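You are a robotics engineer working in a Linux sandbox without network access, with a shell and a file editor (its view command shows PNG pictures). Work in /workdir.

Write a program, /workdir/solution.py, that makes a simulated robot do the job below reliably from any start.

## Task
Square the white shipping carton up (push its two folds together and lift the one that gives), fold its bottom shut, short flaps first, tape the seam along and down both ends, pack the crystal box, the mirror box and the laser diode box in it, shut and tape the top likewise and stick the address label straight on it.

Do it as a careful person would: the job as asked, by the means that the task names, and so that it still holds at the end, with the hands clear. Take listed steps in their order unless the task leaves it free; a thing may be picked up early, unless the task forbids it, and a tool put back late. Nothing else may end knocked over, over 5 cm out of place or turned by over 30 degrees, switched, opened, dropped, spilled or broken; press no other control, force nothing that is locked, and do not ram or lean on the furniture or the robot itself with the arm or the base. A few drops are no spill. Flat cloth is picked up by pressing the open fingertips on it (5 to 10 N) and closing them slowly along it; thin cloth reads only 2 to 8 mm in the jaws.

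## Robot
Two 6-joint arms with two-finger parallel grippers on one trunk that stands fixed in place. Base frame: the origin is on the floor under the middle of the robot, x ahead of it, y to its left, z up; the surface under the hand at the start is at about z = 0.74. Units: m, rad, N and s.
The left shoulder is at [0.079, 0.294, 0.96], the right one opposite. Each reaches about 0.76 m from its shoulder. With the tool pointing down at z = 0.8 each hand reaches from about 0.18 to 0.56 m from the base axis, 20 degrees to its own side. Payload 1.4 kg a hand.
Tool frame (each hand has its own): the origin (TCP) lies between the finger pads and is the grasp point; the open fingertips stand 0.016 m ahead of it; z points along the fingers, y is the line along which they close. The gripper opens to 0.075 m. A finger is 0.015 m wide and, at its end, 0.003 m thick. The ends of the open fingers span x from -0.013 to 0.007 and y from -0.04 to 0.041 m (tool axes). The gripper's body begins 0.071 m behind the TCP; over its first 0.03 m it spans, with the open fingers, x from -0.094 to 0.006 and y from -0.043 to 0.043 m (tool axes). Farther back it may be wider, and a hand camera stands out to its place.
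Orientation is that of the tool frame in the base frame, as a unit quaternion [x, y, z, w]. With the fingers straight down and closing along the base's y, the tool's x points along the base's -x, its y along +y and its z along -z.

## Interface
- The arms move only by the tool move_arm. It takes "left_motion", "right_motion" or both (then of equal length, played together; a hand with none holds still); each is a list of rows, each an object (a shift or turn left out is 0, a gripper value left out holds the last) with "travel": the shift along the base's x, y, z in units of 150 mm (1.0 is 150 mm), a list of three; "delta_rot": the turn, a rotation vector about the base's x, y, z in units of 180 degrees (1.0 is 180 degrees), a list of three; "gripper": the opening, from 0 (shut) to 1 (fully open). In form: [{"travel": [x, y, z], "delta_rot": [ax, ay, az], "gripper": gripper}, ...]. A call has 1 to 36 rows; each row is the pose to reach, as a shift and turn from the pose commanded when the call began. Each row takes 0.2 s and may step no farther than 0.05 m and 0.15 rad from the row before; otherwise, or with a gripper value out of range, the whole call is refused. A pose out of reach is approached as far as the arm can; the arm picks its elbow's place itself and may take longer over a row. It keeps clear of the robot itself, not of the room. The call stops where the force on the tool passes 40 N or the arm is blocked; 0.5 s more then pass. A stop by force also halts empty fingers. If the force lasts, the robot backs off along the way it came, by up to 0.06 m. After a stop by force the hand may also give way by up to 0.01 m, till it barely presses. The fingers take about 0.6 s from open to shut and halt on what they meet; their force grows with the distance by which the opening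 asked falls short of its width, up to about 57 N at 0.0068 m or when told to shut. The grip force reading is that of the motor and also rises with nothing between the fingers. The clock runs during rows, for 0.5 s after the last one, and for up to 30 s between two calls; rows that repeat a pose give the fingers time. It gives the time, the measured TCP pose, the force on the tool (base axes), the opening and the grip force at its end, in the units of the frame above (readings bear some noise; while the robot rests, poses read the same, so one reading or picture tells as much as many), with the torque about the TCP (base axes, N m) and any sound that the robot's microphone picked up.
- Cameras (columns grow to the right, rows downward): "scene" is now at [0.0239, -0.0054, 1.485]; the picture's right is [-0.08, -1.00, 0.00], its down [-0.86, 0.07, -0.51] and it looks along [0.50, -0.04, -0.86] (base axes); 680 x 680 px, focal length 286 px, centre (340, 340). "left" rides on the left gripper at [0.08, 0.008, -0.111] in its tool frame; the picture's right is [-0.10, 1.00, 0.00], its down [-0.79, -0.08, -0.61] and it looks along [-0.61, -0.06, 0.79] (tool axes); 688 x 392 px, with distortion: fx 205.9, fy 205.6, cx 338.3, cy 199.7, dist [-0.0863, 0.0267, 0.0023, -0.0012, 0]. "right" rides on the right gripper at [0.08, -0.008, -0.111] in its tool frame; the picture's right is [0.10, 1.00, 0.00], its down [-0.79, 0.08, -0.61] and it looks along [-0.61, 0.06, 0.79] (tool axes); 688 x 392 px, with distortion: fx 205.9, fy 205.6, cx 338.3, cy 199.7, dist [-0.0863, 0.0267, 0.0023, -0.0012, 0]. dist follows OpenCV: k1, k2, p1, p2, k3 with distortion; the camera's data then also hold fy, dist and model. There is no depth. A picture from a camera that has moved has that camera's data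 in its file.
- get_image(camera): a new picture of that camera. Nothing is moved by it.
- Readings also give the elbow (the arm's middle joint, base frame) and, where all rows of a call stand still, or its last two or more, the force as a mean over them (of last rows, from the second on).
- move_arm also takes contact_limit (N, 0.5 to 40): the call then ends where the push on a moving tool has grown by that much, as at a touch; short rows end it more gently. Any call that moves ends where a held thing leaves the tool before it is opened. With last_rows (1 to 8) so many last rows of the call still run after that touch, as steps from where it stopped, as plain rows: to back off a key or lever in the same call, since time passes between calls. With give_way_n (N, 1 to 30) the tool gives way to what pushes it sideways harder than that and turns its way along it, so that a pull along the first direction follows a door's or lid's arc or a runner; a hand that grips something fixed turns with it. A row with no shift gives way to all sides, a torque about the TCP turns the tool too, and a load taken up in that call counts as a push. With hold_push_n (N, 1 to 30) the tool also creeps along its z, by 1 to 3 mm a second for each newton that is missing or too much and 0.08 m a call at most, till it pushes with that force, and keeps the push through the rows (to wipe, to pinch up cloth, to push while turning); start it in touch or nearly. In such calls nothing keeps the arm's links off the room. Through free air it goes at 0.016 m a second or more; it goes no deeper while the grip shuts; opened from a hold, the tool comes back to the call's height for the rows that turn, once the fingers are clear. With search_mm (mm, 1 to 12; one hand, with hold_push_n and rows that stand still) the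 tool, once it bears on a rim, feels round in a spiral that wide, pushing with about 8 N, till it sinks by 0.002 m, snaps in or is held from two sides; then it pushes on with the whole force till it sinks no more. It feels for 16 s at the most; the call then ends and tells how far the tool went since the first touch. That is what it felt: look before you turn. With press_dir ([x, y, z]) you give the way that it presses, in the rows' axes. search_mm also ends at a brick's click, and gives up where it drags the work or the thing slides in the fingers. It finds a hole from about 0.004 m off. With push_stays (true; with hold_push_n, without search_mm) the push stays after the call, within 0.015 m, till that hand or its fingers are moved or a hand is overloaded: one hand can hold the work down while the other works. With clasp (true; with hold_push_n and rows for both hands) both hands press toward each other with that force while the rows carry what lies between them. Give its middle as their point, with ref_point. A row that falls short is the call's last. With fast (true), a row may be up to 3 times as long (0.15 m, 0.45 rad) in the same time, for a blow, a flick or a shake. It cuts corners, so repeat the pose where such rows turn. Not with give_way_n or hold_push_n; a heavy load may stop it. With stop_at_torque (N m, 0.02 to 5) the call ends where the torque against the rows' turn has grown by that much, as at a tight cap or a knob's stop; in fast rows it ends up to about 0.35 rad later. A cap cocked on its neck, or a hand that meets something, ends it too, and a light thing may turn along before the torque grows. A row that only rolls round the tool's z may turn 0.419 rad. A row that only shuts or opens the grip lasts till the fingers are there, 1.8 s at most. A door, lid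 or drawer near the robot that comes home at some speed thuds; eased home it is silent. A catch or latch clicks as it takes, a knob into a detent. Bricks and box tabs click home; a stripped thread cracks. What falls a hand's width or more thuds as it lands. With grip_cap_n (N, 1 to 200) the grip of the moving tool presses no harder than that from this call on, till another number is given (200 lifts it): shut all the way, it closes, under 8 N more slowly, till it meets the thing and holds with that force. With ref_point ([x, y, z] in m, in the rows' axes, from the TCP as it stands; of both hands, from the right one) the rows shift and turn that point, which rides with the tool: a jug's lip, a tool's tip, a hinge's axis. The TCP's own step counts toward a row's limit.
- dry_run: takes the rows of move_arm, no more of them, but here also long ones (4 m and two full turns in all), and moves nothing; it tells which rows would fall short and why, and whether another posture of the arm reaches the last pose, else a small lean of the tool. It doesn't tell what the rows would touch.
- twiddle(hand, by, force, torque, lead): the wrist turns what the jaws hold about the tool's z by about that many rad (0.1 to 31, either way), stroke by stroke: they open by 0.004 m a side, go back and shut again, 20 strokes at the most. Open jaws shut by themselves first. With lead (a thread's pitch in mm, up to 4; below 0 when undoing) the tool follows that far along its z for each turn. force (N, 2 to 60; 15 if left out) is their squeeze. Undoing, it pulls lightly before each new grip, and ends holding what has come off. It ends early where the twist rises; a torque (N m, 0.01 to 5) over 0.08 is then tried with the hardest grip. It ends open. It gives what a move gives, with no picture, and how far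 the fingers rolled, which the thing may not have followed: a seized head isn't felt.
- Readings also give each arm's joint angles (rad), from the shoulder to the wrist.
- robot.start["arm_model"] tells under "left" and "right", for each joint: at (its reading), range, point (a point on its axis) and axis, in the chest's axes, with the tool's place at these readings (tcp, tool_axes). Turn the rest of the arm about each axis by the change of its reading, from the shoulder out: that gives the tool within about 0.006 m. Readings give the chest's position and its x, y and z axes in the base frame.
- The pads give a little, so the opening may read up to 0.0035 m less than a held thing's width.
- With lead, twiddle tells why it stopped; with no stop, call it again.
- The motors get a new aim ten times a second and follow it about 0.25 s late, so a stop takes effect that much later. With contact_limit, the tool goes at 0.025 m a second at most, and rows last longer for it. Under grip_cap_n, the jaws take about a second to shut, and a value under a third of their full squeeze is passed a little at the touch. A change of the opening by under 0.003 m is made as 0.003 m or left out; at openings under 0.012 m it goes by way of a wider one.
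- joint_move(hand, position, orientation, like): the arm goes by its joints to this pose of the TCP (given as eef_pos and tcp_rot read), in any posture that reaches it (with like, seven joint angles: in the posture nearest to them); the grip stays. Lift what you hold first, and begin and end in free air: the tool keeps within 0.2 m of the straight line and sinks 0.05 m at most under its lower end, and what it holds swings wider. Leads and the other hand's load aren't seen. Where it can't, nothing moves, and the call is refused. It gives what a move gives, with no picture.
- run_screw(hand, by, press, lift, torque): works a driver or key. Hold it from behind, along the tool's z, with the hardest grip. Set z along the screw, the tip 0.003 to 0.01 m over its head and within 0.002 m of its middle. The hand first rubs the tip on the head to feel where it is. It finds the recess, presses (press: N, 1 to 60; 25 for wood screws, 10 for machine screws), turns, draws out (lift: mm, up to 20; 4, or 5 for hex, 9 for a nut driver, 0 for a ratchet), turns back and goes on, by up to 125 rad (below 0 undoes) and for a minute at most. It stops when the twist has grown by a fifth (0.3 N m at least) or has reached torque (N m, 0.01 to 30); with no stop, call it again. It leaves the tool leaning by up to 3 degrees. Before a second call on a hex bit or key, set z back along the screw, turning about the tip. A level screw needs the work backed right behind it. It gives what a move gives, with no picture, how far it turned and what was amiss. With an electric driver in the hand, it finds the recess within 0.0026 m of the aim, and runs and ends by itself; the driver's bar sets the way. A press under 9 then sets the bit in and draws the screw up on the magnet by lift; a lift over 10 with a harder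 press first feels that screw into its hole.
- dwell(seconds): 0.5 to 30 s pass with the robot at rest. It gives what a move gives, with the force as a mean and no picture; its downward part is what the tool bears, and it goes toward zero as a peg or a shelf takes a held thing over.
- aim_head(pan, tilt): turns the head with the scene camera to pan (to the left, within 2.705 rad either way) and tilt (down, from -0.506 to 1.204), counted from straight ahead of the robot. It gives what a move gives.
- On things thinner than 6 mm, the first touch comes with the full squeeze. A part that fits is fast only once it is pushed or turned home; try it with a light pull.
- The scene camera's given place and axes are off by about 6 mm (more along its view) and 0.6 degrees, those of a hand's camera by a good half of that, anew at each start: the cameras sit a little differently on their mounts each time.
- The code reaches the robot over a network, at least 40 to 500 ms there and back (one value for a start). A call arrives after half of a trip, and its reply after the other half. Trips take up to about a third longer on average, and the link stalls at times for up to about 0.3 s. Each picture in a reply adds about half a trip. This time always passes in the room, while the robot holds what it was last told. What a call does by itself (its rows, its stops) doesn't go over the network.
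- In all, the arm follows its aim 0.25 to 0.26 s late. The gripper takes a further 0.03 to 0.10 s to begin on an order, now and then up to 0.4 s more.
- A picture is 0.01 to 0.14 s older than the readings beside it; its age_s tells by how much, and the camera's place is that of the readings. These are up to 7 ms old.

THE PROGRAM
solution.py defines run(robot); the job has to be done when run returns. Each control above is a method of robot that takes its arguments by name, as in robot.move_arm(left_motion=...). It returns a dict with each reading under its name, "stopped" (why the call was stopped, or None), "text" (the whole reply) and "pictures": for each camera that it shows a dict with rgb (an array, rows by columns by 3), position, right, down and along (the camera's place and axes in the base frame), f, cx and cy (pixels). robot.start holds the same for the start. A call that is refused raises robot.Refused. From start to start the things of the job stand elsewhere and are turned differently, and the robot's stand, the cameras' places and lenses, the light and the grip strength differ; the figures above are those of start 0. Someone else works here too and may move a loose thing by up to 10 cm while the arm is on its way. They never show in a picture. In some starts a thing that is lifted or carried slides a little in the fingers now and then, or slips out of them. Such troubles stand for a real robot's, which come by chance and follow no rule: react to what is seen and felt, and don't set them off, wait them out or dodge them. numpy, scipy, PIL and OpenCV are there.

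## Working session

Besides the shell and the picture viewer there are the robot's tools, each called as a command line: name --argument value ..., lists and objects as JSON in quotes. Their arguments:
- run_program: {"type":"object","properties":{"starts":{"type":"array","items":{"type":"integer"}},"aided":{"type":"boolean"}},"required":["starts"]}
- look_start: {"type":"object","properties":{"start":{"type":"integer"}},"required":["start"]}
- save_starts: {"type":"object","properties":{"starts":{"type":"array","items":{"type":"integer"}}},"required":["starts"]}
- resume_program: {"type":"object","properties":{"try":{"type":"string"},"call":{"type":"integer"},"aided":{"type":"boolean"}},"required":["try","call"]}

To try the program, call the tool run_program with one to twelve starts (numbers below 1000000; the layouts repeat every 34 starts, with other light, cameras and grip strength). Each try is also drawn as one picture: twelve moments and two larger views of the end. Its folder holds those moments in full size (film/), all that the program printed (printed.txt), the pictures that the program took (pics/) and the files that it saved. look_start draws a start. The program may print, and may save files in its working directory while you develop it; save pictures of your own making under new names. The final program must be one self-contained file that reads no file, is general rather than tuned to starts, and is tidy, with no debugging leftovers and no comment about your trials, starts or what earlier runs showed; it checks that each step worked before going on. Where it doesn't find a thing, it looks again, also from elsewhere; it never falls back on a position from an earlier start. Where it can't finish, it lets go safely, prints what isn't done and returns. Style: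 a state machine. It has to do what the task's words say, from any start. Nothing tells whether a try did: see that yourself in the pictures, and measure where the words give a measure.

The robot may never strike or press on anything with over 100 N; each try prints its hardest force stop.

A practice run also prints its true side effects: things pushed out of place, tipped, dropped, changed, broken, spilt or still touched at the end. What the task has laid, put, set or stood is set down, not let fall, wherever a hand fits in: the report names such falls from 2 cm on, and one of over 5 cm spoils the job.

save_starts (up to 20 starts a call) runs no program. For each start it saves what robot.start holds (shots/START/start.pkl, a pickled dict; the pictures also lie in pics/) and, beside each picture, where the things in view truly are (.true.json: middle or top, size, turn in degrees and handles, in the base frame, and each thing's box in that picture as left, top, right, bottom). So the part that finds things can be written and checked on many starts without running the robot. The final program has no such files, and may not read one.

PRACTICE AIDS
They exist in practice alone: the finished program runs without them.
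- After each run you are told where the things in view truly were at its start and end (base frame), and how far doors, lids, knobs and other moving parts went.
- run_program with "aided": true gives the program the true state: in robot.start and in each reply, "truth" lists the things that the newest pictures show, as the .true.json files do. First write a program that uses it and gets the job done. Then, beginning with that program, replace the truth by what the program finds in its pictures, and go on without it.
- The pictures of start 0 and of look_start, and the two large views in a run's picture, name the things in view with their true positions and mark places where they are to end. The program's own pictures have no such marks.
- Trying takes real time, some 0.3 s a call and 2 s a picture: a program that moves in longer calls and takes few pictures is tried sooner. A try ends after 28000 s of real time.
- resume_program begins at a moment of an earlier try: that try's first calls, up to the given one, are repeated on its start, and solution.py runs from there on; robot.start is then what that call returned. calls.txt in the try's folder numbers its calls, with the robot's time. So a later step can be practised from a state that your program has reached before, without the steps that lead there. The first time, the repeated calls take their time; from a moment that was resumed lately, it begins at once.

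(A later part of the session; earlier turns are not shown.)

```bash
cd /workdir; wc -l src/*.py; cat src/00_base.py src/10_kin.py src/20_arms.py
```

```text
   77 src/00_base.py
   62 src/10_kin.py
  179 src/20_arms.py
  212 src/30_view.py
  230 src/40_things.py
  104 src/50_hands.py
   81 src/60_job.py
  348 src/62_setup.py
  260 src/64_tape.py
   32 src/69_machine.py
 1585 total
"""Sets up a shipping carton, packs three boxes in it, tapes it shut and labels it, with two arms.

Lengths are in metres and angles in degrees, except joint angles (rad). The carton's own frame has
x across the seam (away from the robot), y along the seam (to the left) and z up.
"""
import cv2
import numpy as np
from scipy.optimize import least_squares
from scipy.spatial.transform import Rotation

X, Y, Z = np.eye(3)
TABLE = .74


def unit(v):
    return np.asarray(v, float) / np.linalg.norm(v)


def cap(v, most):
    return v * min(1., most / max(np.linalg.norm(v), 1e-9))


def wrap(angle, period=360.):
    return (angle + period / 2) % period - period / 2


def sin(angle):
    return np.sin(np.radians(angle))


def cos(angle):
    return np.cos(np.radians(angle))


def turn(rotvec):
    return Rotation.from_rotvec(rotvec).as_matrix()


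def rotvec(R):
    return Rotation.from_matrix(R).as_rotvec()


def rot(axis, angle):
    return turn(unit(axis) * np.radians(angle))


def heading(v):
    return np.degrees(np.arctan2(v[1], v[0]))


def ori(yaw=0., pitch=0., roll=0.):
    """A tool orientation: the fingers point down, tipped by pitch toward the heading yaw, and rolled."""
    return rot(Z, yaw) @ rot(Y, 180 - pitch) @ rot(Z, roll)


class Frame:
    """A place on or over the table with a heading; calling it turns local coordinates into base ones."""

    def __init__(self, x, y, yaw, z=TABLE):
        self.p, self.yaw, self.R = np.array([x, y, z], float), float(yaw), rot(Z, yaw)

    def __call__(self, x, y=None, z=0.):
        return self.p + np.asarray(x if y is None else [x, y, z], float) @ self.R.T

    def local(self, points):
        return (np.asarray(points) - self.p) @ self.R

    def raised(self, height):
        return Frame(*self.p[:2], self.yaw, self.p[2] + height)

    def off(self, other):
        return np.linalg.norm((self.p - other.p)[:2])

    @property
    def pose(self):
        return np.array([self.p[0], self.p[1], self.yaw])


# ---------------------------------------------------------------- the arms' geometry

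HANDS = ('left', 'right')
SIDE = {'left': 1., 'right': -1.}
OTHER = {'left': 'right', 'right': 'left'}
LIMITS = np.array([[-2.5, 2.5], [-1.536, 2.059], [.464, 3.054], [-1.536, 1.536], [-1.536, 1.536], [-2.059, 2.059]])
STIFFNESS = np.array([80., 80., 80., 6.3, 6.3, 6.3])
UPPER_ARM, FOREARM, WRIST, ELBOW_SET = .264, .25224, .074, .24018
STRETCH = .513
WRIST_TO_TCP = np.array([.044, 0, .1662])
OPEN = .075
TIP = np.array([0, 0, .016])


def shoulder(hand):
    return np.array([.06, .3 * SIDE[hand], .96])


def joints(hand, p, R):
    """The six joint angles for a tool pose. Where it is too far, the elbow reads less than straight."""
    w = p - R @ WRIST_TO_TCP - shoulder(hand)
    swing = np.arctan2(w[1], w[0])
    c, s = np.cos(swing), np.sin(swing)
    A = np.array([[c, s, 0], [-s, c, 0], [0, 0, 1]]) @ R
    dip = np.arctan2(-A[2, 2], A[0, 2])
    u, v = np.hypot(w[0], w[1]) - .02 - WRIST * np.cos(dip), w[2] + WRIST * np.sin(dip)
    far = np.hypot(u, v)
    d = np.clip(far, .03, STRETCH)
    lift = np.pi / 2 - np.arctan2(v, u) - np.arccos((UPPER_ARM ** 2 + d * d - FOREARM ** 2) / (2 * UPPER_ARM * d))
    bend = np.pi - np.arccos((UPPER_ARM ** 2 + FOREARM ** 2 - d * d) / (2 * UPPER_ARM * FOREARM)) + ELBOW_SET
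    under = np.array([-np.sin(dip), 0, -np.cos(dip)])
    return np.array([swing, lift, bend - 10 * max(far - STRETCH, 0), dip - lift - bend + np.pi / 2,
                     np.arcsin(np.clip(A[1, 2], -1, 1)), np.arctan2(-under @ A[:, 1], under @ A[:, 0])])


def tool_pose(hand, q):
    """The tool pose at these joint angles."""
    swing, lift, bend, pitch, yaw, roll = q
    dip, fore = pitch + lift + bend - np.pi / 2, lift + bend - ELBOW_SET
    u = .02 + UPPER_ARM * np.sin(lift) + FOREARM * np.sin(fore) + WRIST * np.cos(dip)
    v = UPPER_ARM * np.cos(lift) + FOREARM * np.cos(fore) - WRIST * np.sin(dip)
    A = turn(swing * Z)
    R = A @ turn((np.pi / 2 + dip) * Y) @ turn(-yaw * X) @ turn(roll * Z)
    return shoulder(hand) + A @ [u, 0, v] + R @ WRIST_TO_TCP, R


def sag(hand, p, R, point, force):
    """How far the soft joints give at a pose under a force on a point of the tool."""
    q = joints(hand, p, R)
    p, R = tool_pose(hand, q)
    torque = np.zeros(6)
    for i, nudge in enumerate(1e-4 * np.eye(6)):
        p1, R1 = tool_pose(hand, q + nudge)
        torque[i] = (p1 + R1 @ R.T @ (point - p) - point) @ force / 1e-4
    return torque / STIFFNESS


def at(point, R, grip=None, local=TIP):
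    """The waypoint that brings a point of the tool to a place."""
    return np.asarray(point, float) - R @ np.asarray(local, float), R, grip


def pushing(hand, way, force, local=TIP):
    """The waypoint with the added lead by which a point of the tool exerts a force there."""
    p, R, grip, lead = *way, *(None, None, None, 0.)[len(way):]
    return p, R, grip, lead + sag(hand, p, R, p + R @ local, force)


class Failed(Exception):
    """A step did not work out."""


class Arms:
    """Moves the arms through waypoints (position, orientation, opening, lead); None keeps a value.

    Waypoints are true poses: error holds how far each arm's joints and foot are from their readings.
    The joints are soft, so each arm is aimed beyond its waypoint by a lead, which takes up loads.
    """

    def __init__(self, robot):
        self.robot, self.last = robot, robot.start
        self.error = {h: np.zeros(9) for h in HANDS}
        self.aim = {h: self.reading(h) for h in HANDS}
        self.goal = dict(self.aim)
        self.lead = {h: np.zeros(6) for h in HANDS}
        self.grip = {h: None for h in HANDS}
        self.heard, self.carrying = '', False

    def reading(self, hand):
        return np.array(self.last[hand + '_eef_pos']), Rotation.from_quat(self.last[hand + '_tcp_rot']).as_matrix()

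    def pose(self, hand):
        p, R = tool_pose(hand, joints(hand, *self.reading(hand)) + self.error[hand][:6])
        return p + self.error[hand][6:], R

    def angles(self, hand, p, R, *_):
        """What the joints read at a true pose."""
        return joints(hand, p - self.error[hand][6:], R) - self.error[hand][:6]

    def nearest(self, hand, p, R):
        """The joint angles for a pose. Where it is out of reach, the orientation gives way before the fingertips' place."""
        q, low, high = self.angles(hand, p, R), LIMITS[:, 0] + .03, LIMITS[:, 1] - .03

        def misses(q):
            place, axes = tool_pose(hand, q + self.error[hand][:6])
            return np.append(place + self.error[hand][6:] + axes @ TIP - p - R @ TIP, .04 * rotvec(axes @ R.T))

        inside = np.clip(q, low, high)
        return q if (q == inside).all() else least_squares(misses, inside, bounds=(low - .001, high + .001), max_nfev=12).x

    def margin(self, hand, path):
        """How far (rad) the joints stay from their limits along a path; negative where it is out of reach."""
        q = np.array([self.angles(hand, *way) for way in path])
        return min((q - LIMITS[:, 0]).min(), (LIMITS[:, 1] - q).min())

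    def easiest(self, hand, paths, enough=.12):
        """The first of the paths that the arm can follow with ease, or else the one that comes nearest to that."""
        return max(paths, key=lambda path: min(self.margin(hand, path), enough))

    def point(self, hand, local):
        p, R = self.pose(hand)
        return p + R @ local

    def miss(self, *hands):
        """How far the hands are, at most, from their last waypoints."""
        return max(np.linalg.norm(self.pose(h)[0] - self.goal[h][0]) for h in hands)

    def gap(self, hand):
        return self.last[hand + '_finger_gap']

    def push(self, hand, local=(0, 0, 0)):
        """The force that a point of the tool exerts, judged by how far the joints stay behind their aim."""
        p, R = self.pose(hand)
        behind = joints(hand, *self.aim[hand]) - joints(hand, *self.reading(hand))
        per_newton = np.column_stack([sag(hand, p, R, p + R @ local, axis) for axis in (X, Y, Z)])
        weight = np.sqrt(STIFFNESS)
        return np.linalg.lstsq(per_newton * weight[:, None], behind * weight, rcond=None)[0]

    def rest(self, seconds):
        self.last = self.robot.dwell(seconds=seconds)

    def move(self, speed=.035, spin=.12, hold=0, by_joints=False, squeeze=None, **paths):
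        """Plays the paths of one or both hands together, waypoint by waypoint. The speeds are per row of 0.2 s."""
        rows = {h: [] for h in paths}
        for i in range(max(map(len, paths.values()))):
            legs = {h: self._leg(h, path[min(i, len(path) - 1)], by_joints) for h, path in paths.items()}
            count = max(self._count(leg, speed, spin) for leg, _ in legs.values())
            for h, (leg, grip) in legs.items():
                rows[h] += [(*leg(k / count), grip) for k in range(1, count + 1)]
        for h in rows:
            rows[h] += [rows[h][-1]] * hold
        self._send(rows, {} if squeeze is None else {'grip_cap_n': squeeze})

    def _leg(self, hand, way, by_joints):
        """The aim as a function of the progress toward a waypoint, and the opening to ask for on the way."""
        (p0, R0), lead0 = self.goal[hand], self.lead[hand]
        p, R, grip, lead = *way, *(None, None, None, np.zeros(6))[len(way):]
        p, R = p0 if p is None else np.asarray(p, float), R0 if R is None else R
        q0, q1, twist = self.nearest(hand, p0, R0), self.nearest(hand, p, R), rotvec(R @ R0.T)

        def leg(t):
            q = q0 + t * (q1 - q0) if by_joints else self.nearest(hand, p0 + t * (p - p0), turn(t * twist) @ R0)
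            return tool_pose(hand, np.clip(q + lead0 + t * (lead - lead0), LIMITS[:, 0] + .015, LIMITS[:, 1] - .015))

        self.goal[hand], self.lead[hand] = (p, R), lead
        self.grip[hand] = self.grip[hand] if grip is None else grip
        return leg, self.grip[hand]

    @staticmethod
    def _count(leg, speed, spin):
        poses = [leg(t) for t in np.linspace(0, 1, 7)]
        return int(1 + sum(max(np.linalg.norm(b[0] - a[0]) / speed, np.linalg.norm(rotvec(b[1] @ a[1].T)) / spin)
                           for a, b in zip(poses, poses[1:])))

    def _send(self, rows, options):
        """Sends the rows in as many calls as it takes, with steps put in where one would be too long."""
        rows, interrupted = list(zip(*([(h, *row) for row in hand_rows] for h, hand_rows in rows.items()))), 0
        self.heard = ''
        while rows:
            now, call, sent = dict(self.aim), {}, 0
            for _ in range(36):
                if sent == len(rows):
                    break
                steps = [(p - now[h][0], rotvec(R @ now[h][1].T)) for h, p, R, _ in rows[sent]]
                parts = int(1 + max(max(np.linalg.norm(s) / .049, np.linalg.norm(t) / .147) for s, t in steps))
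                for (h, _, _, grip), (shift, twist) in zip(rows[sent], steps):
                    now[h] = now[h][0] + shift / parts, turn(twist / parts) @ now[h][1]
                    row = {'travel': ((now[h][0] - self.aim[h][0]) / .15).tolist(),
                           'delta_rot': (rotvec(now[h][1] @ self.aim[h][1].T) / np.pi).tolist()}
                    call.setdefault(h + '_motion', []).append(row if grip is None else {**row, 'gripper': grip / OPEN})
                sent += parts == 1
            self.last = self.robot.move_arm(**call, **options)
            self.heard += str(self.last.get('heard', ''))
            stop = self.last['stopped'] or ' '.join(k for k in self.last if 'out of reach' in k)
            if not stop:
                self.aim, rows = now, rows[sent:]
                continue
            still = tuple((h, *self.aim[h], None) for h in HANDS if h + '_motion' not in call)
            self.aim = {h: self.reading(h) for h in HANDS}
            if 'held thing' not in stop or self.carrying or interrupted == 2:
                self.slacken(*HANDS)
                raise Failed(f'the arm was stopped ({stop})')
            reached = min(range(sent or 1), key=lambda i: sum(np.linalg.norm(p - self.aim[h][0]) for h, p, _, _ in rows[i]))
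            rows, interrupted = [row + still for row in rows[reached:]], interrupted + 1

    def slacken(self, *hands):
        """Takes where the hands are as their waypoints, so that the next move eases off from there."""
        for h in hands:
            self.goal[h] = self.pose(h)
            self.lead[h] = joints(h, *self.aim[h]) - joints(h, *self.reading(h))

    def track(self, most=12., again=0, speed=.015, spin=.08, **paths):
        """Follows the paths against resistance, adding to the lead what each waypoint is missed by.

        No hand is led to push with more than about `most` newtons.
        """
        for i in range(max(map(len, paths.values())) + again):
            lead = {}
            for h in paths:
                lead[h] = self.lead[h]
                if i:
                    lead[h] = lead[h] + .8 * (self.nearest(h, *self.goal[h]) - joints(h, *self.reading(h)))
                    lead[h] = np.clip(lead[h] * min(1., most / max(np.linalg.norm(self.push(h)), 1e-6)), -.3, .3)
            self.move(speed, spin, **{h: [(*path[min(i, len(path) - 1)], None)[:3] + (lead[h],)] for h, path in paths.items()})

    def shift(self, speed=.03, **shifts):
        """Moves hands from where they are by the given shifts, one after the other, and drops their leads."""
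        self.slacken(*shifts)
        self.move(speed, **{h: [(self.goal[h][0] + s,) for s in np.reshape(shift, (-1, 3))] for h, shift in shifts.items()})

    def fingers(self, hand, grip, squeeze=None):
        self.move(hold=2, squeeze=squeeze, **{hand: [(None, None, grip, self.lead[hand])]})

    def resync(self, *hands, within=.008):
        """At rest in free air the hands are aimed just their leads beyond where they are; this clears what a stop has left over."""
        for h in hands:
            p, R = tool_pose(h, joints(h, *self.reading(h)) + self.lead[h])
            if np.linalg.norm(p - self.aim[h][0]) > within or np.linalg.norm(rotvec(R @ self.aim[h][1].T)) > 4.5 * within:
                self.aim[h] = p, R
                self.slacken(h)
```

```bash
cd /workdir; cat src/30_view.py src/40_things.py
```

```text
# ---------------------------------------------------------------- seeing

def ramp(value, low, high):
    return np.clip((value - low) / (high - low), 0, 1)


def sample(image, uv):
    flat = np.asarray(uv, np.float32).reshape(-1, np.shape(uv)[-2], 2)
    out = cv2.remap(image, flat[..., 0], flat[..., 1], cv2.INTER_LINEAR, borderMode=cv2.BORDER_CONSTANT)
    return out.reshape(np.shape(uv)[:-1] + image.shape[2:])


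def block(x, y, z):
    """The corners of a box with the given ranges; a single number is a half width."""
    x, y = ((-v, v) if np.isscalar(v) else v for v in (x, y))
    return np.array([[a, b, c] for a in x for b in y for c in z], float)


def spread(x, y, z):
    """Points spread evenly through a block."""
    corners = block(x, y, np.ravel(z))
    return corners.min(0) + np.ptp(corners, axis=0) * np.array(list(np.ndindex(6, 6, 6))) / 5


def disc(x, y, radius, heights):
    return np.array([[x + radius * cos(a), y + radius * sin(a), z] for a in range(0, 360, 20) for z in heights])


class Part:
    """A convex part of a thing, told by the colours inside and outside its outline.

    Where the outline runs inside the hull of `hidden`, something may cover it, and it isn't used.
    """

    def __init__(self, corners, inside, outside, hidden=None):
        self.corners, self.inside, self.outside, self.hidden = corners, inside, outside, hidden


def camera_pose(shot, mount):
    """The place and axes of a camera that is shifted and turned by mount from where it is said to be."""
    R = Rotation.from_matrix(np.column_stack([shot[k] for k in ('right', 'down', 'along')])).as_matrix()
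    return np.array(shot['position']) + R @ mount[:3], R @ turn(mount[3:])


class View:
    """A picture with its camera."""

    def __init__(self, shot, p, R):
        self.shot, self.rgb, self.p, self.R = shot, np.asarray(shot['rgb'], np.float32), p, R
        self.focal = np.array([shot['f'], shot.get('fy', shot['f'])], float)
        self.centre = np.array([shot['cx'], shot['cy']], float) - .5
        self.dist = np.array(shot.get('dist', np.zeros(5)), float)
        self.colours = {}

    def as_from(self, p, R):
        """Moves points so that they show in this view as they would from another place and axes."""
        return lambda points: self.p + (points - p) @ R @ self.R.T

    def px(self, points):
        c = (np.asarray(points) - self.p) @ self.R
        xy = c[..., :2] / np.maximum(c[..., 2:], 1e-3)
        if self.dist.any():
            k1, k2, p1, p2, k3 = self.dist
            x, y = xy[..., 0], xy[..., 1]
            r2 = x * x + y * y
            k = 1 + r2 * (k1 + r2 * (k2 + r2 * k3))
            xy = np.stack([x * k + 2 * p1 * x * y + p2 * (r2 + 2 * x * x), y * k + p1 * (r2 + 2 * y * y) + 2 * p2 * x * y], -1)
        return xy * self.focal + self.centre

    def ground(self, uv, z):
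        """The points at height z that are seen at these pixels."""
        K = np.array([[self.focal[0], 0, self.centre[0]], [0, self.focal[1], self.centre[1]], [0, 0, 1]])
        xy = cv2.undistortPoints(np.asarray(uv, float).reshape(-1, 1, 2), K, self.dist).reshape(-1, 2)
        rays = np.column_stack([xy, np.ones(len(xy))]) @ self.R.T
        return self.p + rays * ((z - self.p[2]) / rays[:, 2:])

    def sort_colours(self, white, wood):
        """Makes a map from 0 to 1 for each colour that matters, given how the card and the table look."""
        r, g, b = np.moveaxis((self.rgb + 4) / (white + 4), 2, 0)
        wr, wg, wb = (wood + 4) / (white + 4)
        pale = np.log(b / r / (wb / wr)) / np.log(wr / wb)
        tint = np.log(g / r) - (1 - np.clip(pale, -1, 1)) * np.log(wg / wr)
        neutral = ramp(pale, .35, .65) * ramp(pale, 1.6, 1.35) * ramp(abs(tint), .25, .15)
        self.colours = {
            'white': neutral * ramp(g, .42, .54),
            'dark': ramp(pale, .4, .65) * ramp(np.maximum(np.maximum(r, g), b), .5, .38) * ramp(abs(tint), .35, .2),
            'wood': ramp(pale, .6, .35) * ramp(abs(tint), .3, .2) * ramp(r / wr, .3, .45),
            'bare': ramp(abs(pale), .3, .2) * ramp(abs(tint), .12, .07) * ramp(r / wr, .55, .68),
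            'tape': ramp(pale, .2, -.15) * ramp(g / r, .35, .45) * ramp(r, .25, .35),
            'red': ramp(g / r, .56, .42) * ramp(b / g, .5, .7) * ramp(r, .15, .25),
            'green': ramp(g / np.maximum(r, b), 1.15, 1.4),
            'blue': ramp(b / np.maximum(r, g), 1.2, 1.5) * ramp(b, .2, .3),
            'any': np.ones_like(r)}
        self.colours = {k: v.astype(np.float32) for k, v in self.colours.items()}
        return self

    def map(self, colour):
        return 1 - self.colours[colour[4:]] if colour.startswith('not ') else self.colours[colour]

    def share(self, colour, points):
        """How much of the points, given in the base frame, shows this colour."""
        return float(sample(self.map(colour), self.px(points)).mean())

    def outline(self, part, place, spacing=4.):
        """Points on the part's outline, in its own frame, and the outward directions in the picture."""
        if ((place(part.corners) - self.p) @ self.R[:, 2]).min() < .01:
            return np.zeros((0, 3)), np.zeros((0, 2))
        uv = self.px(place(part.corners))
        hull = cv2.convexHull(uv.astype(np.float32), returnPoints=False)[:, 0]
        ends = np.roll(hull, -1)
        along = np.concatenate([[0], np.cumsum(np.linalg.norm(uv[ends] - uv[hull], axis=1))])
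        stations = np.linspace(0, along[-1], int(np.clip(along[-1] / spacing, 24, 140)), endpoint=False) + .3
        edge = np.searchsorted(along, stations) - 1
        t = ((stations - along[edge]) / np.diff(along)[edge])[:, None]
        a, b = part.corners[hull[edge]], part.corners[ends[edge]]
        points = a + t * (b - a)
        here = self.px(place(points))
        normals = (self.px(place(points + .01 * (b - a))) - here)[:, ::-1] * [1, -1]
        normals /= np.linalg.norm(normals, axis=1)[:, None]
        normals *= np.sign(((here - uv.mean(0)) * normals).sum(1))[:, None]
        free = ((here > 0) & (here < self.rgb.shape[1::-1])).all(1)
        if part.hidden is not None:
            cover = cv2.convexHull(self.px(place(part.hidden)).astype(np.float32))
            free &= [cv2.pointPolygonTest(cover, tuple(map(float, q)), False) < 0 for q in here + 1.5 * normals]
        return points[free], normals[free]

    def edges(self, part, uv, normals, reach):
        """For each outline point, the part's edge within reach along the normal, and whether there is one."""
        steps = np.arange(-reach - 2.5, reach + 2.51, .5)
        lines = uv[:, None] + steps[None, :, None] * normals[:, None]
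        across = normals[:, None, ::-1] * [1, -1]
        rgb = sum(sample(self.rgb, lines + k * across) for k in (-1, 0, 1)) / 3
        strength = np.linalg.norm(rgb[:, 7:-3] - rgb[:, 3:-7], axis=2)
        if self.colours:
            inside, outside = sample(self.map(part.inside), lines), sample(self.map(part.outside), lines)
            fitting = np.maximum(inside[:, :-10], inside[:, 2:-8]) * np.maximum(outside[:, 10:], outside[:, 8:-2])
        else:
            fitting = np.ones_like(strength)
        steps, best = steps[5:-5], (strength * fitting).argmax(1)
        peak = np.take_along_axis(strength, best[:, None], 1)
        weight = np.maximum(strength - .6 * peak, 0) * (abs(steps - steps[best][:, None]) < 1.6)
        offset = (weight * steps).sum(1) / (weight.sum(1) + 1e-9)
        found = (peak[:, 0] > 12) & (fitting[np.arange(len(best)), best] > .4) & (abs(offset) < reach - .4)
        return uv + offset[:, None] * normals, found

    def locate(self, parts, near, radius, turns, step=.008, gap=3.):
        """Finds a thing that stands within radius of a place, turned by one of the angles from it.

        Gives its frame and the share of its outline that was found.
        """
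        grid = np.arange(-radius, radius + 1e-9, step)
        shifts = np.array([[x, y, 0] for x in grid for y in grid if np.hypot(x, y) <= radius + step])
        soft = {k: cv2.blur(self.map(k), (3, 3)) for part in parts for k in (part.inside, part.outside)}
        candidates = []
        for angle in turns:
            frame, score = Frame(*near.p[:2], near.yaw + angle), np.zeros(len(shifts))
            for part in parts:
                points, normals = self.outline(part, frame, 9.)
                if len(points):
                    uv = self.px(frame(points) + shifts[:, None])
                    score += (sample(soft[part.inside], uv - gap * normals) * sample(soft[part.outside], uv + gap * normals)).sum(1)
            candidates.append((score.max(), frame.pose + shifts[score.argmax()]))
        candidates.sort(key=lambda c: -c[0])
        pose, share = max((fit([(self, parts, lambda v: Frame(*v))], guess, [.03, .03, 15]) for _, guess in candidates[:3]),
                          key=lambda fitted: fitted[1])
        return Frame(*pose), share

    def patches(self, colour, z, least_area):
        """The middles, at height z, of the patches of a colour that lie within the arms' range, largest first."""
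        count, _, stats, middles = cv2.connectedComponentsWithStats((self.colours[colour] > .5).astype(np.uint8))
        found = []
        for size, middle in zip(stats[1:, cv2.CC_STAT_AREA], middles[1:]):
            point = self.ground(middle, z)[0]
            area = size * ((point - self.p) @ self.R[:, 2]) ** 2 / self.focal.prod()
            if area > least_area and min(np.linalg.norm((point - shoulder(h))[:2]) for h in HANDS) < .75:
                found.append((area, point))
        return sorted(found, key=lambda patch: -patch[0])



def fit(cases, guess, spread, reaches=(6, 4, 2.5)):
    """Refines the numbers for which, in each case (view, parts, place), place(numbers) lays the parts on their edges.

    Gives the numbers and the share of the outlines that was found.
    """
    values, spread, share = np.array(guess, float), np.array(spread, float), 0.
    for reach in reaches:
        seen, total = [], 0
        for view, parts, place in cases:
            marked, placed = [np.zeros((0, 7))], place(values)
            for part in parts:
                points, normals = view.outline(part, placed)
                if len(points):
                    marks, found = view.edges(part, view.px(placed(points)), normals, reach)
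                    marked.append(np.column_stack([points, normals, marks])[found])
                total += len(points)
            seen.append(np.concatenate(marked))
        if sum(map(len, seen)) < 6:
            return values, 0.

        def misses(v):
            return np.concatenate([((view.px(place(v)(s[:, :3])) - s[:, 5:]) * s[:, 3:5]).sum(1)
                                   for (view, _, place), s in zip(cases, seen)])

        def costs(v):
            miss = misses(v) * 6 / reach
            return np.append(np.sign(miss) * np.sqrt(np.log1p(miss ** 2)), (v - guess) / spread)

        values = least_squares(costs, values, x_scale=spread, max_nfev=20).x
        share = np.sum(abs(misses(values)) < 1.2) / total
    return values, share

# ---------------------------------------------------------------- the things

PLATFORM = block((-.0705, .1555), .4047, (.893,))
LONG, WIDE, WALL, FLAP = .1115, .078, .051, .075
BOXES = {'mirror box': ('red', (.05, .05, .035)), 'laser diode box': ('blue', (.065, .045, .03)),
         'crystal box': ('green', (.085, .04, .035))}
FLAT_HALF, FLAT_SHIFT = np.array([.1268, .1833]), .0745
FLAT = [Part(block(*FLAT_HALF, (.0075,)) - block(0, FLAT_HALF[1], (0,))[:, 1:2] * .016 * Z, 'white', 'wood')]
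FINGERS = [np.array([[.005, -.001, .016], [.005, .0025, .016], [-.035, 0, -.02], [.006, .0095, -.02]]) * [1, side, 1]
           + side * OPEN / 2 * Y for side in (1, -1)]
HAND_SHAPE = np.array([[x, side * y, z] for side in (1, -1) for x, y, z in (
    (.007, .041, .016), (-.013, .041, .016), (.006, .05, -.02), (-.045, .04, -.02), (.006, .064, -.055),
    (-.07, .042, -.045), (-.094, .043, -.071), (-.094, 0, -.071), (.095, .02, -.1))])
GUN_SHAPE = block((-.06, .25), (-.045, .085), (0, .058))
FEEDER_SHAPE = block((-.06, .085), .06, (0, .076))
GUN = [Part(block((-.058, .07), (-.008, .012), (.013, .041)), 'red', 'not red'),
       Part(disc(.13, .029, .039, (.05,)), 'red', 'not red')]
LABEL_HALF, LABEL_HEIGHT = np.array([.057, .038]), .075
FEEDER = [Part(block((-.06, .055), LABEL_HALF[1], (LABEL_HEIGHT,)), 'white', 'not white'),
          Part(block((-.025, .083), .059, (0, .071)), 'dark', 'wood', block(*LABEL_HALF + .007, (LABEL_HEIGHT,)))]


def box_parts(name):
    colour, (length, width, height) = BOXES[name]
    return [Part(block(length / 2, width / 2, (0, height)), colour, 'not ' + colour)]


def lying_parts(bottom_shut):
    """The carton on a long wall; once its bottom is shut, that end is toward +x."""
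    return [Part(block((-WALL - FLAP, WALL + (.003 if bottom_shut else FLAP)), LONG, (.002, 2 * WIDE - .002)), 'white', 'wood')]


def standing_parts(rim, flaps):
    """The carton with its upper hinges at height rim; its upper flaps are 'up', 'long ones up', 'loose' or 'shut'."""
    body, whole = block(WIDE, LONG, (0, rim)), block(WIDE, LONG, (0, rim + FLAP))
    if flaps == 'up':
        return [Part(np.r_[block(WIDE, LONG - .001, (0, rim)), block(WIDE - .003, LONG - .003, (rim + FLAP - .001,))], 'white', 'wood')]
    if flaps == 'long ones up':
        long_flaps = [block((side * (WIDE - .003),) * 2, LONG - .004, (rim, rim + FLAP - .001)) for side in (1, -1)]
        return [Part(shape, 'white', 'wood', block(WIDE, LONG - .01, (.02, rim + FLAP - .015))) for shape in (body, *long_flaps)]
    return [Part(body, 'white', 'wood', whole if flaps == 'loose' else None)]


def carry(p, R, old, new):
    """Where a pose gets to that rides with a tool from its old pose to a new one."""
    return new[0] + new[1] @ old[1].T @ (p - old[0]), new[1] @ old[1].T @ R


class Eyes:
    """Takes pictures. The scene camera is trued on the robot's own platform, and the hands on what that camera sees."""

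    def __init__(self, robot, arms):
        self.robot, self.arms, self.white, self.wood = robot, arms, None, None
        self.mount = {camera: np.zeros(6) for camera in ('scene', *HANDS)}

    def look(self, camera='scene'):
        shot = self.robot.get_image(camera=camera)['pictures'][camera]
        p, R = camera_pose(shot, self.mount[camera])
        if camera in HANDS:
            p, R = carry(p, R, self.arms.reading(camera), self.arms.pose(camera))
        view = View(shot, p, R)
        return view if self.white is None else view.sort_colours(self.white, self.wood)

    def true_hand(self, hand, lookouts, landmarks):
        """Finds the arm's error and its camera's mount from how the landmarks and the fingers look from several poses."""
        cases = []
        for way in lookouts:
            self.arms.move(by_joints=True, hold=1, **{hand: [(*way, OPEN)]})
            view, (p, R) = self.look(hand), self.arms.reading(hand)

            def room(v, view=view, said=(p, R), q=joints(hand, p, R)):
                place, axes = tool_pose(hand, q + v[:6])
                return view.as_from(*carry(*camera_pose(view.shot, v[9:]), said, (place + v[6:9], axes)))

            cases += [(view, landmarks, room), (view, [Part(p + finger @ R.T, 'dark', 'not dark') for finger in FINGERS],
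                                                lambda v, view=view: view.as_from(*camera_pose(view.shot, v[9:])))]
        values, share = fit(cases, np.zeros(15), np.repeat([.015, .07, .015, .004, .005], 3), (30, 18, 12, 8, 5, 3, 2.5))
        if share < .22:
            raise Failed(f"the {hand} hand's pictures don't agree with the scene camera's")
        self.arms.error[hand], self.mount[hand] = values[:9], values[9:]
        self.arms.slacken(hand)

    def true_scene(self):
        """Finds the scene camera's mount and learns the colours of the card and the table; gives the picture it took."""
        self.white = None
        view = self.look()
        mount, share = fit([(view, [Part(PLATFORM, 'any', 'any')], lambda v: view.as_from(*camera_pose(view.shot, v)))],
                           np.zeros(6), [.006, .006, .012, .01, .01, .01], (12, 6, 3, 2.5))
        if share > .45:
            self.mount['scene'], view = mount, View(view.shot, *camera_pose(view.shot, mount))
        spots = np.array([[x, y, TABLE] for x in np.arange(.3, .58, .01) for y in np.arange(-.45, .3, .01)])
        rgb = sample(view.rgb, view.px(spots))
        r, g, b = rgb.T + 1
        wood = rgb[(b < .6 * r) & (g > .55 * r) & (g < .88 * r)]
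        white = rgb[(b > .66 * r) & (b < 1.1 * r) & (g > np.median(wood[:, 1]))] if len(wood) else []
        if min(len(wood), len(white)) < 20:
            raise Failed('the table with the carton is not in view')
        self.white, self.wood = np.median(white, axis=0), np.median(wood, axis=0)
        return view.sort_colours(self.white, self.wood)


def find_flat(view):
    """The flat carton's middle, its x across the flaps and its y toward the upper layer's short panel."""
    found = [view.locate(FLAT, Frame(*point[:2], 0), .06, range(0, 180, 6), .012, 4.)
             for _, point in view.patches('white', TABLE, .02)[:4]]
    if not found or max(share for _, share in found) < .6:
        found.append(view.locate(FLAT, Frame(.42, -.15, 0), .25, range(0, 180, 6), .012, 4.))
    frame, share = max(found, key=lambda f: f[1])
    if share < .35:
        return None
    slit = []
    for side in (1, -1):
        strip = [[x, side * y, .01] for y in np.arange(.018, .052, .002) for x in np.r_[-.115:-.06:.006, .06:.115:.006]]
        grey = sample(view.rgb, view.px(frame(strip)))[:, 1].reshape(17, -1).mean(1)
        slit.append(np.median(grey) - grey.min())
    guess = [*frame.p[:2], wrap(frame.yaw + (0 if slit[0] > slit[1] else 180))]
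    return Frame(*fit([(view, FLAT, lambda v: Frame(*v))], guess, [.03, .03, 15], (3, 2.5))[0])


def find_tube(view, near, bottom_shut):
    """The carton lying on a long wall: the middle of that wall, and the angle to which the end walls are raised."""
    def place(v):
        return lambda points: Frame(*v[:3])(points + points[:, 2:] * [0, -cos(v[3]), sin(v[3]) - 1])

    parts = lying_parts(bottom_shut)
    start, _ = view.locate(parts, near, .13, range(-36, 37, 6), .01, 4.)
    values, share = max((fit([(view, parts, place)], [*start.pose + [0, .1 * cos(a), 0], a], [.03, .03, 15, 20], (9, 6, 4, 2.5))
                         for a in ((90,) if bottom_shut else (70, 88))), key=lambda fitted: fitted[1])
    top = sample(view.rgb, view.px(place(values)(spread((-.1, .035), .085, 2 * WIDE))))[:, 1]
    even = np.percentile(top, 10) > .82 * np.percentile(top, 90)
    return (Frame(*values[:3]), values[3]) if share > .3 and even and not is_flat(view, near) else None


def is_flat(view, near):
    return view.locate(FLAT, near, .2, range(-36, 37, 6), .012, 4.)[1] > .55


def find_carton(view, near, rim, flaps, loose):
    """The middle of the standing carton, and the angle between its walls, which may vary as long as it is loose."""
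    def place(v):
        return lambda points: Frame(*v[:3])(points + points[:, :1] * [sin(v[3]) - 1, -cos(v[3]), 0] * loose)

    parts = standing_parts(rim, flaps)
    start, _ = view.locate(parts, near, .13, range(-42, 43, 6), .008, 3.)
    values, share = max((fit([(view, parts, place)], [*start.pose, a], [.03, .03, 15, 20], (8, 6, 4, 2.5))
                         for a in ((60, 75, 90) if loose else (90,))), key=lambda fitted: fitted[1])
    return (Frame(*values[:3]), values[3]) if share > .3 else None


def find_box(view, name, gun):
    colour, (length, width, height) = BOXES[name]
    found = [view.locate(box_parts(name), Frame(*point[:2], 0), .03, range(0, 180, 10), .004, 1.5)
             for area, point in view.patches(colour, TABLE + .7 * height, 2e-4)
             if area < 2 * length * width and np.linalg.norm(gun.local(point) * [.45, 1, 0] - [.025, .01, 0]) > .06][:5]
    frame, share = max(found, key=lambda f: f[1], default=(None, 0))
    return frame if share > .5 else None


def shows_inside(view, carton, name):
    """Whether a box's colour shows through the opening of the upright carton."""
    return view.share(BOXES[name][0], carton(spread(WIDE - .005, LONG - .005, (.01, .04)))) > .005


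def find_gun(view):
    """The middle of the tape gun's handle, with x toward its head."""
    found = [view.locate(GUN, Frame(*point[:2], 0), .05, range(0, 360, 8), .007, 2.)
             for _, point in view.patches('red', TABLE + .04, .0012)[:3]]
    frame, share = max(found, key=lambda f: f[1], default=(None, 0))
    return frame if share > .45 else None


def find_label(view):
    """The label on its feeder, with x from its free end into the feeder."""
    found = [view.locate(FEEDER, Frame(*point[:2], 0), .03, range(0, 360, 8), .005, 2.)
             for area, point in view.patches('white', TABLE + LABEL_HEIGHT, .002) if area < .015][:5]
    frame, share = max(found, key=lambda f: f[1], default=(None, 0))
    return frame if share > .45 else None



def refine(view, parts, frame):
    """The frame of a thing that is expected at about this one, or None if it isn't there. Glare may wash its colour out."""
    for shown in (parts, [Part(part.corners, 'not wood', 'wood') for part in parts]):
        pose, share = fit([(view, shown, lambda v: Frame(*v))], frame.pose, [.015, .015, 8], (14, 8, 4, 2.5))
        if share > .35 and Frame(*pose).off(frame) < .025:
            return Frame(*pose)
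    return None


def refit_held(view, parts, tool, held):
    """The place and axes, in the tool's frame, of a thing that may have slid between the pads; None if it isn't there."""
    def pose(v):
        return turn(v[3:]) @ held[0] + v[:3], turn(v[3:]) @ held[1]

    def place(v):
        p, R = pose(v)
        return lambda points: tool[0] + (p + points @ R.T) @ tool[1].T

    values, share = max((fit([(view, parts, place)], [0, 0, 0, 0, pivot, 0], [.01, .002, .008, .02, .15, .02], (16, 10, 6, 4, 2.5))
                         for pivot in (-.15, 0, .15)), key=lambda fitted: fitted[1])
    return pose(values) if share > .25 else None


def free_table(view, movable):
    """Gives a function that tells how far points are from the table's edges and from whatever stands on it.

    What lies within the movable sets of corners counts as bare table.
    """
    shades = np.log(cv2.GaussianBlur(view.rgb, (0, 0), 1.2) + 8)
    even = np.linalg.norm(cv2.morphologyEx(shades, cv2.MORPH_GRADIENT, np.ones((3, 3))), axis=2) < .15
    _, labels = cv2.connectedComponents((even & (view.colours['bare'] > .4)).astype(np.uint8), connectivity=4)
    grid = np.stack(np.meshgrid(np.arange(-.4, 1., .005), np.arange(-1., .8, .005), [TABLE], indexing='ij'), -1)[:, :, 0]
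    pixels = np.clip(view.px(grid).round().astype(int), 0, np.array(labels.shape[::-1]) - 1)
    near = labels[pixels[130:220, 100:260, 1], pixels[130:220, 100:260, 0]]
    bare = (labels == np.bincount(near[near > 0]).argmax()).astype(np.uint8)
    table = cv2.fillConvexPoly(np.zeros_like(bare), cv2.convexHull(cv2.findNonZero(bare)), 1)
    for corners in movable:
        hull = cv2.convexHull(view.px(corners).astype(np.int32))
        cv2.polylines(cv2.fillConvexPoly(bare, hull, 1), [hull], True, 1, 18)
    bare = cv2.morphologyEx(bare, cv2.MORPH_CLOSE, np.ones((5, 5))) & table
    distance = .005 * cv2.distanceTransform(bare[pixels[..., 1], pixels[..., 0]], cv2.DIST_L2, 5)
    return lambda points: sample(distance, ((np.reshape(points, (-1, 3)) - grid[0, 0]) / .005)[:, 1::-1])


def clearance(path, solids):
    """How far the open hand stays from solids, each a frame and its corners, at the waypoints of a path."""
    points = np.concatenate([p + HAND_SHAPE @ R.T for p, R, *_ in path])
    return min((np.maximum(corners.min(0) - frame.local(points), frame.local(points) - corners.max(0)).max(1).min()
                for frame, corners in solids), default=1.)
```

```bash
cd /workdir; cat src/50_hands.py src/60_job.py
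```

```text
# ---------------------------------------------------------------- handling

HOME = {'left': (np.array([.24, .31, 1.]), ori(0, 5)), 'right': (np.array([.22, -.48, 1.]), ori(-45, 5))}
LOOKOUTS = {hand: [(np.array([x, s * y - .1, z]), ori(s * yaw, pitch, s * roll)) for x, y, z, yaw, pitch, roll in (
    (.33, .3, .89, -45, 10, 0), (.35, .19, .9, -88, 45, 0), (.4, .12, .89, -40, 35, 60), (.33, .06, .92, 0, 5, 0),
    (.4, .12, .89, -40, 35, -70))] for hand, s in SIDE.items()}
SEARCH_POSES = {hand: [(np.array([x, s * y, .98]), ori(s * yaw, 0)) for x, y, yaw in poses] for hand, s, poses in (
    ('left', 1, ((.3, .25, 0), (.3, .15, -45))), ('right', -1, ((.3, .4, 0), (.2, .5, 70))))}


def raised(way, height, grip=None):
    return way[0] + height * Z, way[1], grip


def backed(way, distance, grip=None):
    return way[0] - distance * way[1][:, 2], way[1], grip


def leaning(hand, point, lean):
    """The turn that tips a hanging tool away from the hand's shoulder."""
    return rot(np.cross(point - shoulder(hand), Z), lean)


def moved(way, old, new):
    """The waypoint that stands to the new frame as this one does to the old."""
    return (new(old.local(way[0])), new.R @ old.R.T @ way[1], *way[2:])


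class Handling:
    """What the states of the job have in common: looking for things, taking them up and setting them down."""

    def __init__(self, robot):
        self.robot, self.arms = robot, Arms(robot)
        self.eyes, self.way_back = Eyes(robot, self.arms), {h: None for h in HANDS}

    def home(self, *hands):
        hands = hands or HANDS
        self.arms.move(.045, .14, by_joints=True, hold=1, **{h: [HOME[h]] for h in hands})
        self.arms.resync(*hands)

    def search(self, what, find, hand):
        """Looks for a thing with the scene camera, and then with the hand out of its way and with the hand's own."""
        found = find(self.eyes.look())
        for way in SEARCH_POSES[hand]:
            if found is None:
                self.arms.move(by_joints=True, hold=1, **{hand: [way]})
                found = find(self.eyes.look()) or find(self.eyes.look(hand))
                self.home(hand)
        if found is None:
            raise Failed(f'the {what} is not to be seen')
        return found

    def choose(self, hand, paths, solids):
        """The first of the paths that is easy to reach and clear of the solids, or else the nearest to that."""
        return max(paths, key=lambda path: min(self.arms.margin(hand, path) / .1, clearance(path, solids) / .008, 1.))

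    def take(self, hand, what, parts, frame, grasp, width, squeeze, hover=.085):
        """Grips a thing from above, after a last look at it from there. Gives its frame and the grasp."""
        arms = self.arms
        arms.move(by_joints=True, **{hand: [raised(grasp, hover + .05, OPEN)]})
        arms.move(hold=1, **{hand: [raised(grasp, hover)]})
        seen = refine(self.eyes.look(hand), parts, frame)
        if seen is None:
            raise Failed(f'the {what} is no longer where it was')
        grasp = moved(grasp, frame, seen)
        arms.move(.014, hold=1, **{hand: [raised(grasp, .04, min(width + .03, OPEN)), grasp]})
        arms.fingers(hand, 0., squeeze)
        self.way_back[hand] = [raised(grasp, .12), raised(grasp, .03), grasp]
        self.check_hold(hand, what, width)
        arms.carrying = True
        return seen, grasp

    def check_hold(self, hand, what, width):
        if abs(self.arms.gap(hand) - width + .002) > .007:
            raise Failed(f'the {what} is not in the fingers')

    def let_go(self, hand, width, rise=.1):
        self.way_back[hand], self.arms.carrying = None, False
        self.arms.fingers(hand, min(width + .022, OPEN), 200)
        self.arms.shift(.025, **{hand: [.04 * Z, rise * Z]})

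    def holds(self, hand):
        return self.way_back[hand] is not None and self.arms.gap(hand) > .008

    def ease_off(self, hand):
        """Takes the load off a hand and draws it back and up, out of whatever it touches."""
        arms = self.arms
        arms.shift(.01, **{hand: [0 * Z]})
        if not self.holds(hand):
            self.way_back[hand] = None
            arms.fingers(hand, min(arms.gap(hand) + .012, OPEN), 200)
        back = .03 * Z - .04 * arms.pose(hand)[1][:, 2]
        arms.shift(.015, **{hand: [back * [0, 0, 1] if self.holds(hand) else back, back + .04 * Z]})

    def put_back(self, hand):
        if self.holds(hand):
            self.arms.move(.025, .09, hold=1, **{hand: self.way_back[hand][:-1]})
            self.arms.resync(hand, within=.015)
            self.arms.move(.008, hold=1, **{hand: self.way_back[hand][-1:]})
            self.let_go(hand, self.arms.gap(hand))
        self.way_back[hand] = None
        self.arms.carrying = any(self.way_back.values())


# ---------------------------------------------------------------- the job

BOX_SQUEEZE = 13.
HANDLE_WIDTH, HANDLE_GRASP = .022, np.array([.006, .002, .025])
GUN_WEIGHT, GUN_MIDDLE = 3.5, np.array([.13, .01, .03])
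MOST_ENTRIES, MOST_FAILURES = 8, 3
ROLLER, ROLLER_RADIUS = np.array([.2345, -.0325, .029]), .0125
SHUT_FINGERS = np.array([[x, side * np.interp(-z, (-.016, .02, .055), (.003, .0095, .027)), z] for side in (1, -1)
                         for z in np.arange(.016, -.04, -.004) for x in (.006, .9 * z - .024)])
HOLD_Y, ROLLING_FORCE = .075, 5.5
LEFT_TIP = np.array([0, OPEN / 2, .016])
RIM = {'bottom': .175, 'top': .103}
STANDS = {'bottom': (.005, .015), 'packing': (-.015, .035), 'top': (.02, -.035)}
BOX_DEPTH, FLOOR = .016, .008
LABEL_SHIFT = .028
# For each box: where along it the fingers take it, and (x, y, pitch, slant) of the fingertips halfway down and on the floor.
PACKING = {'crystal box': (-.023, (.025, 0, 0, 18), (.04, .007, 0, 18)),
           'mirror box': (.007, (0, -.03, 14, 4), (-.004, -.059, 28, 0)),
           'laser diode box': (-.013, (-.005, -.002, 4, 5), (-.018, -.005, 6, 0))}


def on_fold(tube, opening, x, inward, above):
    """A point near the fold that rises as the lying tube opens."""
    return tube(x, -LONG - .15 * cos(opening) + inward, .15 * sin(opening) + above)


def on_top(tube, opening, inward):
    """The left fingertip of the open right hand on the lying tube's top."""
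    R = tube.R @ rot(X, np.interp(opening, (90, 110), (22, 6))) @ ori(0, 8)
    return at(on_fold(tube, opening, -.01, inward, .005), R, OPEN, LEFT_TIP)


def on_flap(outward, angle, r, off=0.):
    """The point r from the hinge of the flap on that side, bent in by the angle, and off its outer face."""
    return outward * (abs(outward) @ [WIDE - .0015, LONG, 0] - r * sin(angle) + off * cos(angle)) + Z * (r * cos(angle) + off * sin(angle))


def over(rim, hand, point, tilt, grip=0., lean=0.):
    """The fingertips at a point of the carton, with the hand tilted toward its own end of the seam."""
    return at(rim(point), rim.R @ rot(Y, -lean) @ ori(-90 * SIDE[hand], tilt), grip, [.003, 0, .016])


def on_long_flap(rim, hand, angle, y, off=0.):
    """The shut fingertips on a long flap: the left on the near one, the right on the far one."""
    return over(rim, hand, on_flap(-SIDE[hand] * X, angle, .057, off + .004) + y * Y, 45)


def flap_force(outward, angle):
    """The force that bends a flap, with a little more downward than it takes."""
    dip = max(angle, 35) + 8 * cos(angle)
    return abs(outward) @ [4.5, 3.2, 0] * np.interp(angle, (0, 25), (.3, 1)) * (-cos(dip) * outward - sin(dip) * Z)


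def poke(rim, hand, angle, off=0., force=0.):
    """One fingertip on the short flap at the hand's end. It touches with the edge of its pad, which doesn't slip."""
    s, tilt, lean = SIDE[hand], np.interp(angle, (0, 45, 97), (48, 33, 15)), np.interp(angle, (0, 97), (3, 12))
    R = rim.R @ rot(Y, -lean) @ ori(-s * 86, tilt, -90 * s)
    tip = TIP + .022 * np.sign(R[:, 1] @ rim.R[:, 1] * s) * Y
    way = at(rim(on_flap(s * Y, angle, .056, off + .001) - .004 * X), R, .044, tip)
    return pushing(hand, way, force * rim.R @ [0, -s * cos(angle + 6), -sin(angle + 6)], tip)


def prop(rim, hand, off=0., force=0.):
    """The shut fingertips against the end wall at the hand's end."""
    s = SIDE[hand]
    way = at(rim(0, s * (LONG + off + .002), -.016 + max(off - .01, 0)), rim.R @ ori(-80 * s, 64, -90 * s), 0.)
    return pushing(hand, way, -s * force * rim.R[:, 1])


def peg(rim, hand, outward, off=0., depth=.028):
    """The shut fingers hanging beside a wall, near the corner where they turn the carton to the left."""
    along = np.cross(Z, outward)
    point = rim((outward + along) * [WIDE, LONG, 0] - .022 * along - depth * Z)
    lean = np.interp(np.linalg.norm((point - shoulder(hand))[:2]), (.4, .56), (4, 34))
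    R = leaning(hand, point, lean) @ ori(rim.yaw + heading(outward) - 90 * SIDE[hand])
    fingers = (SHUT_FINGERS - TIP) @ R.T @ rim.R
    return at(point + rim.R @ outward * (off - (fingers[fingers[:, 2] < depth] @ outward).min()), R, 0.)
```

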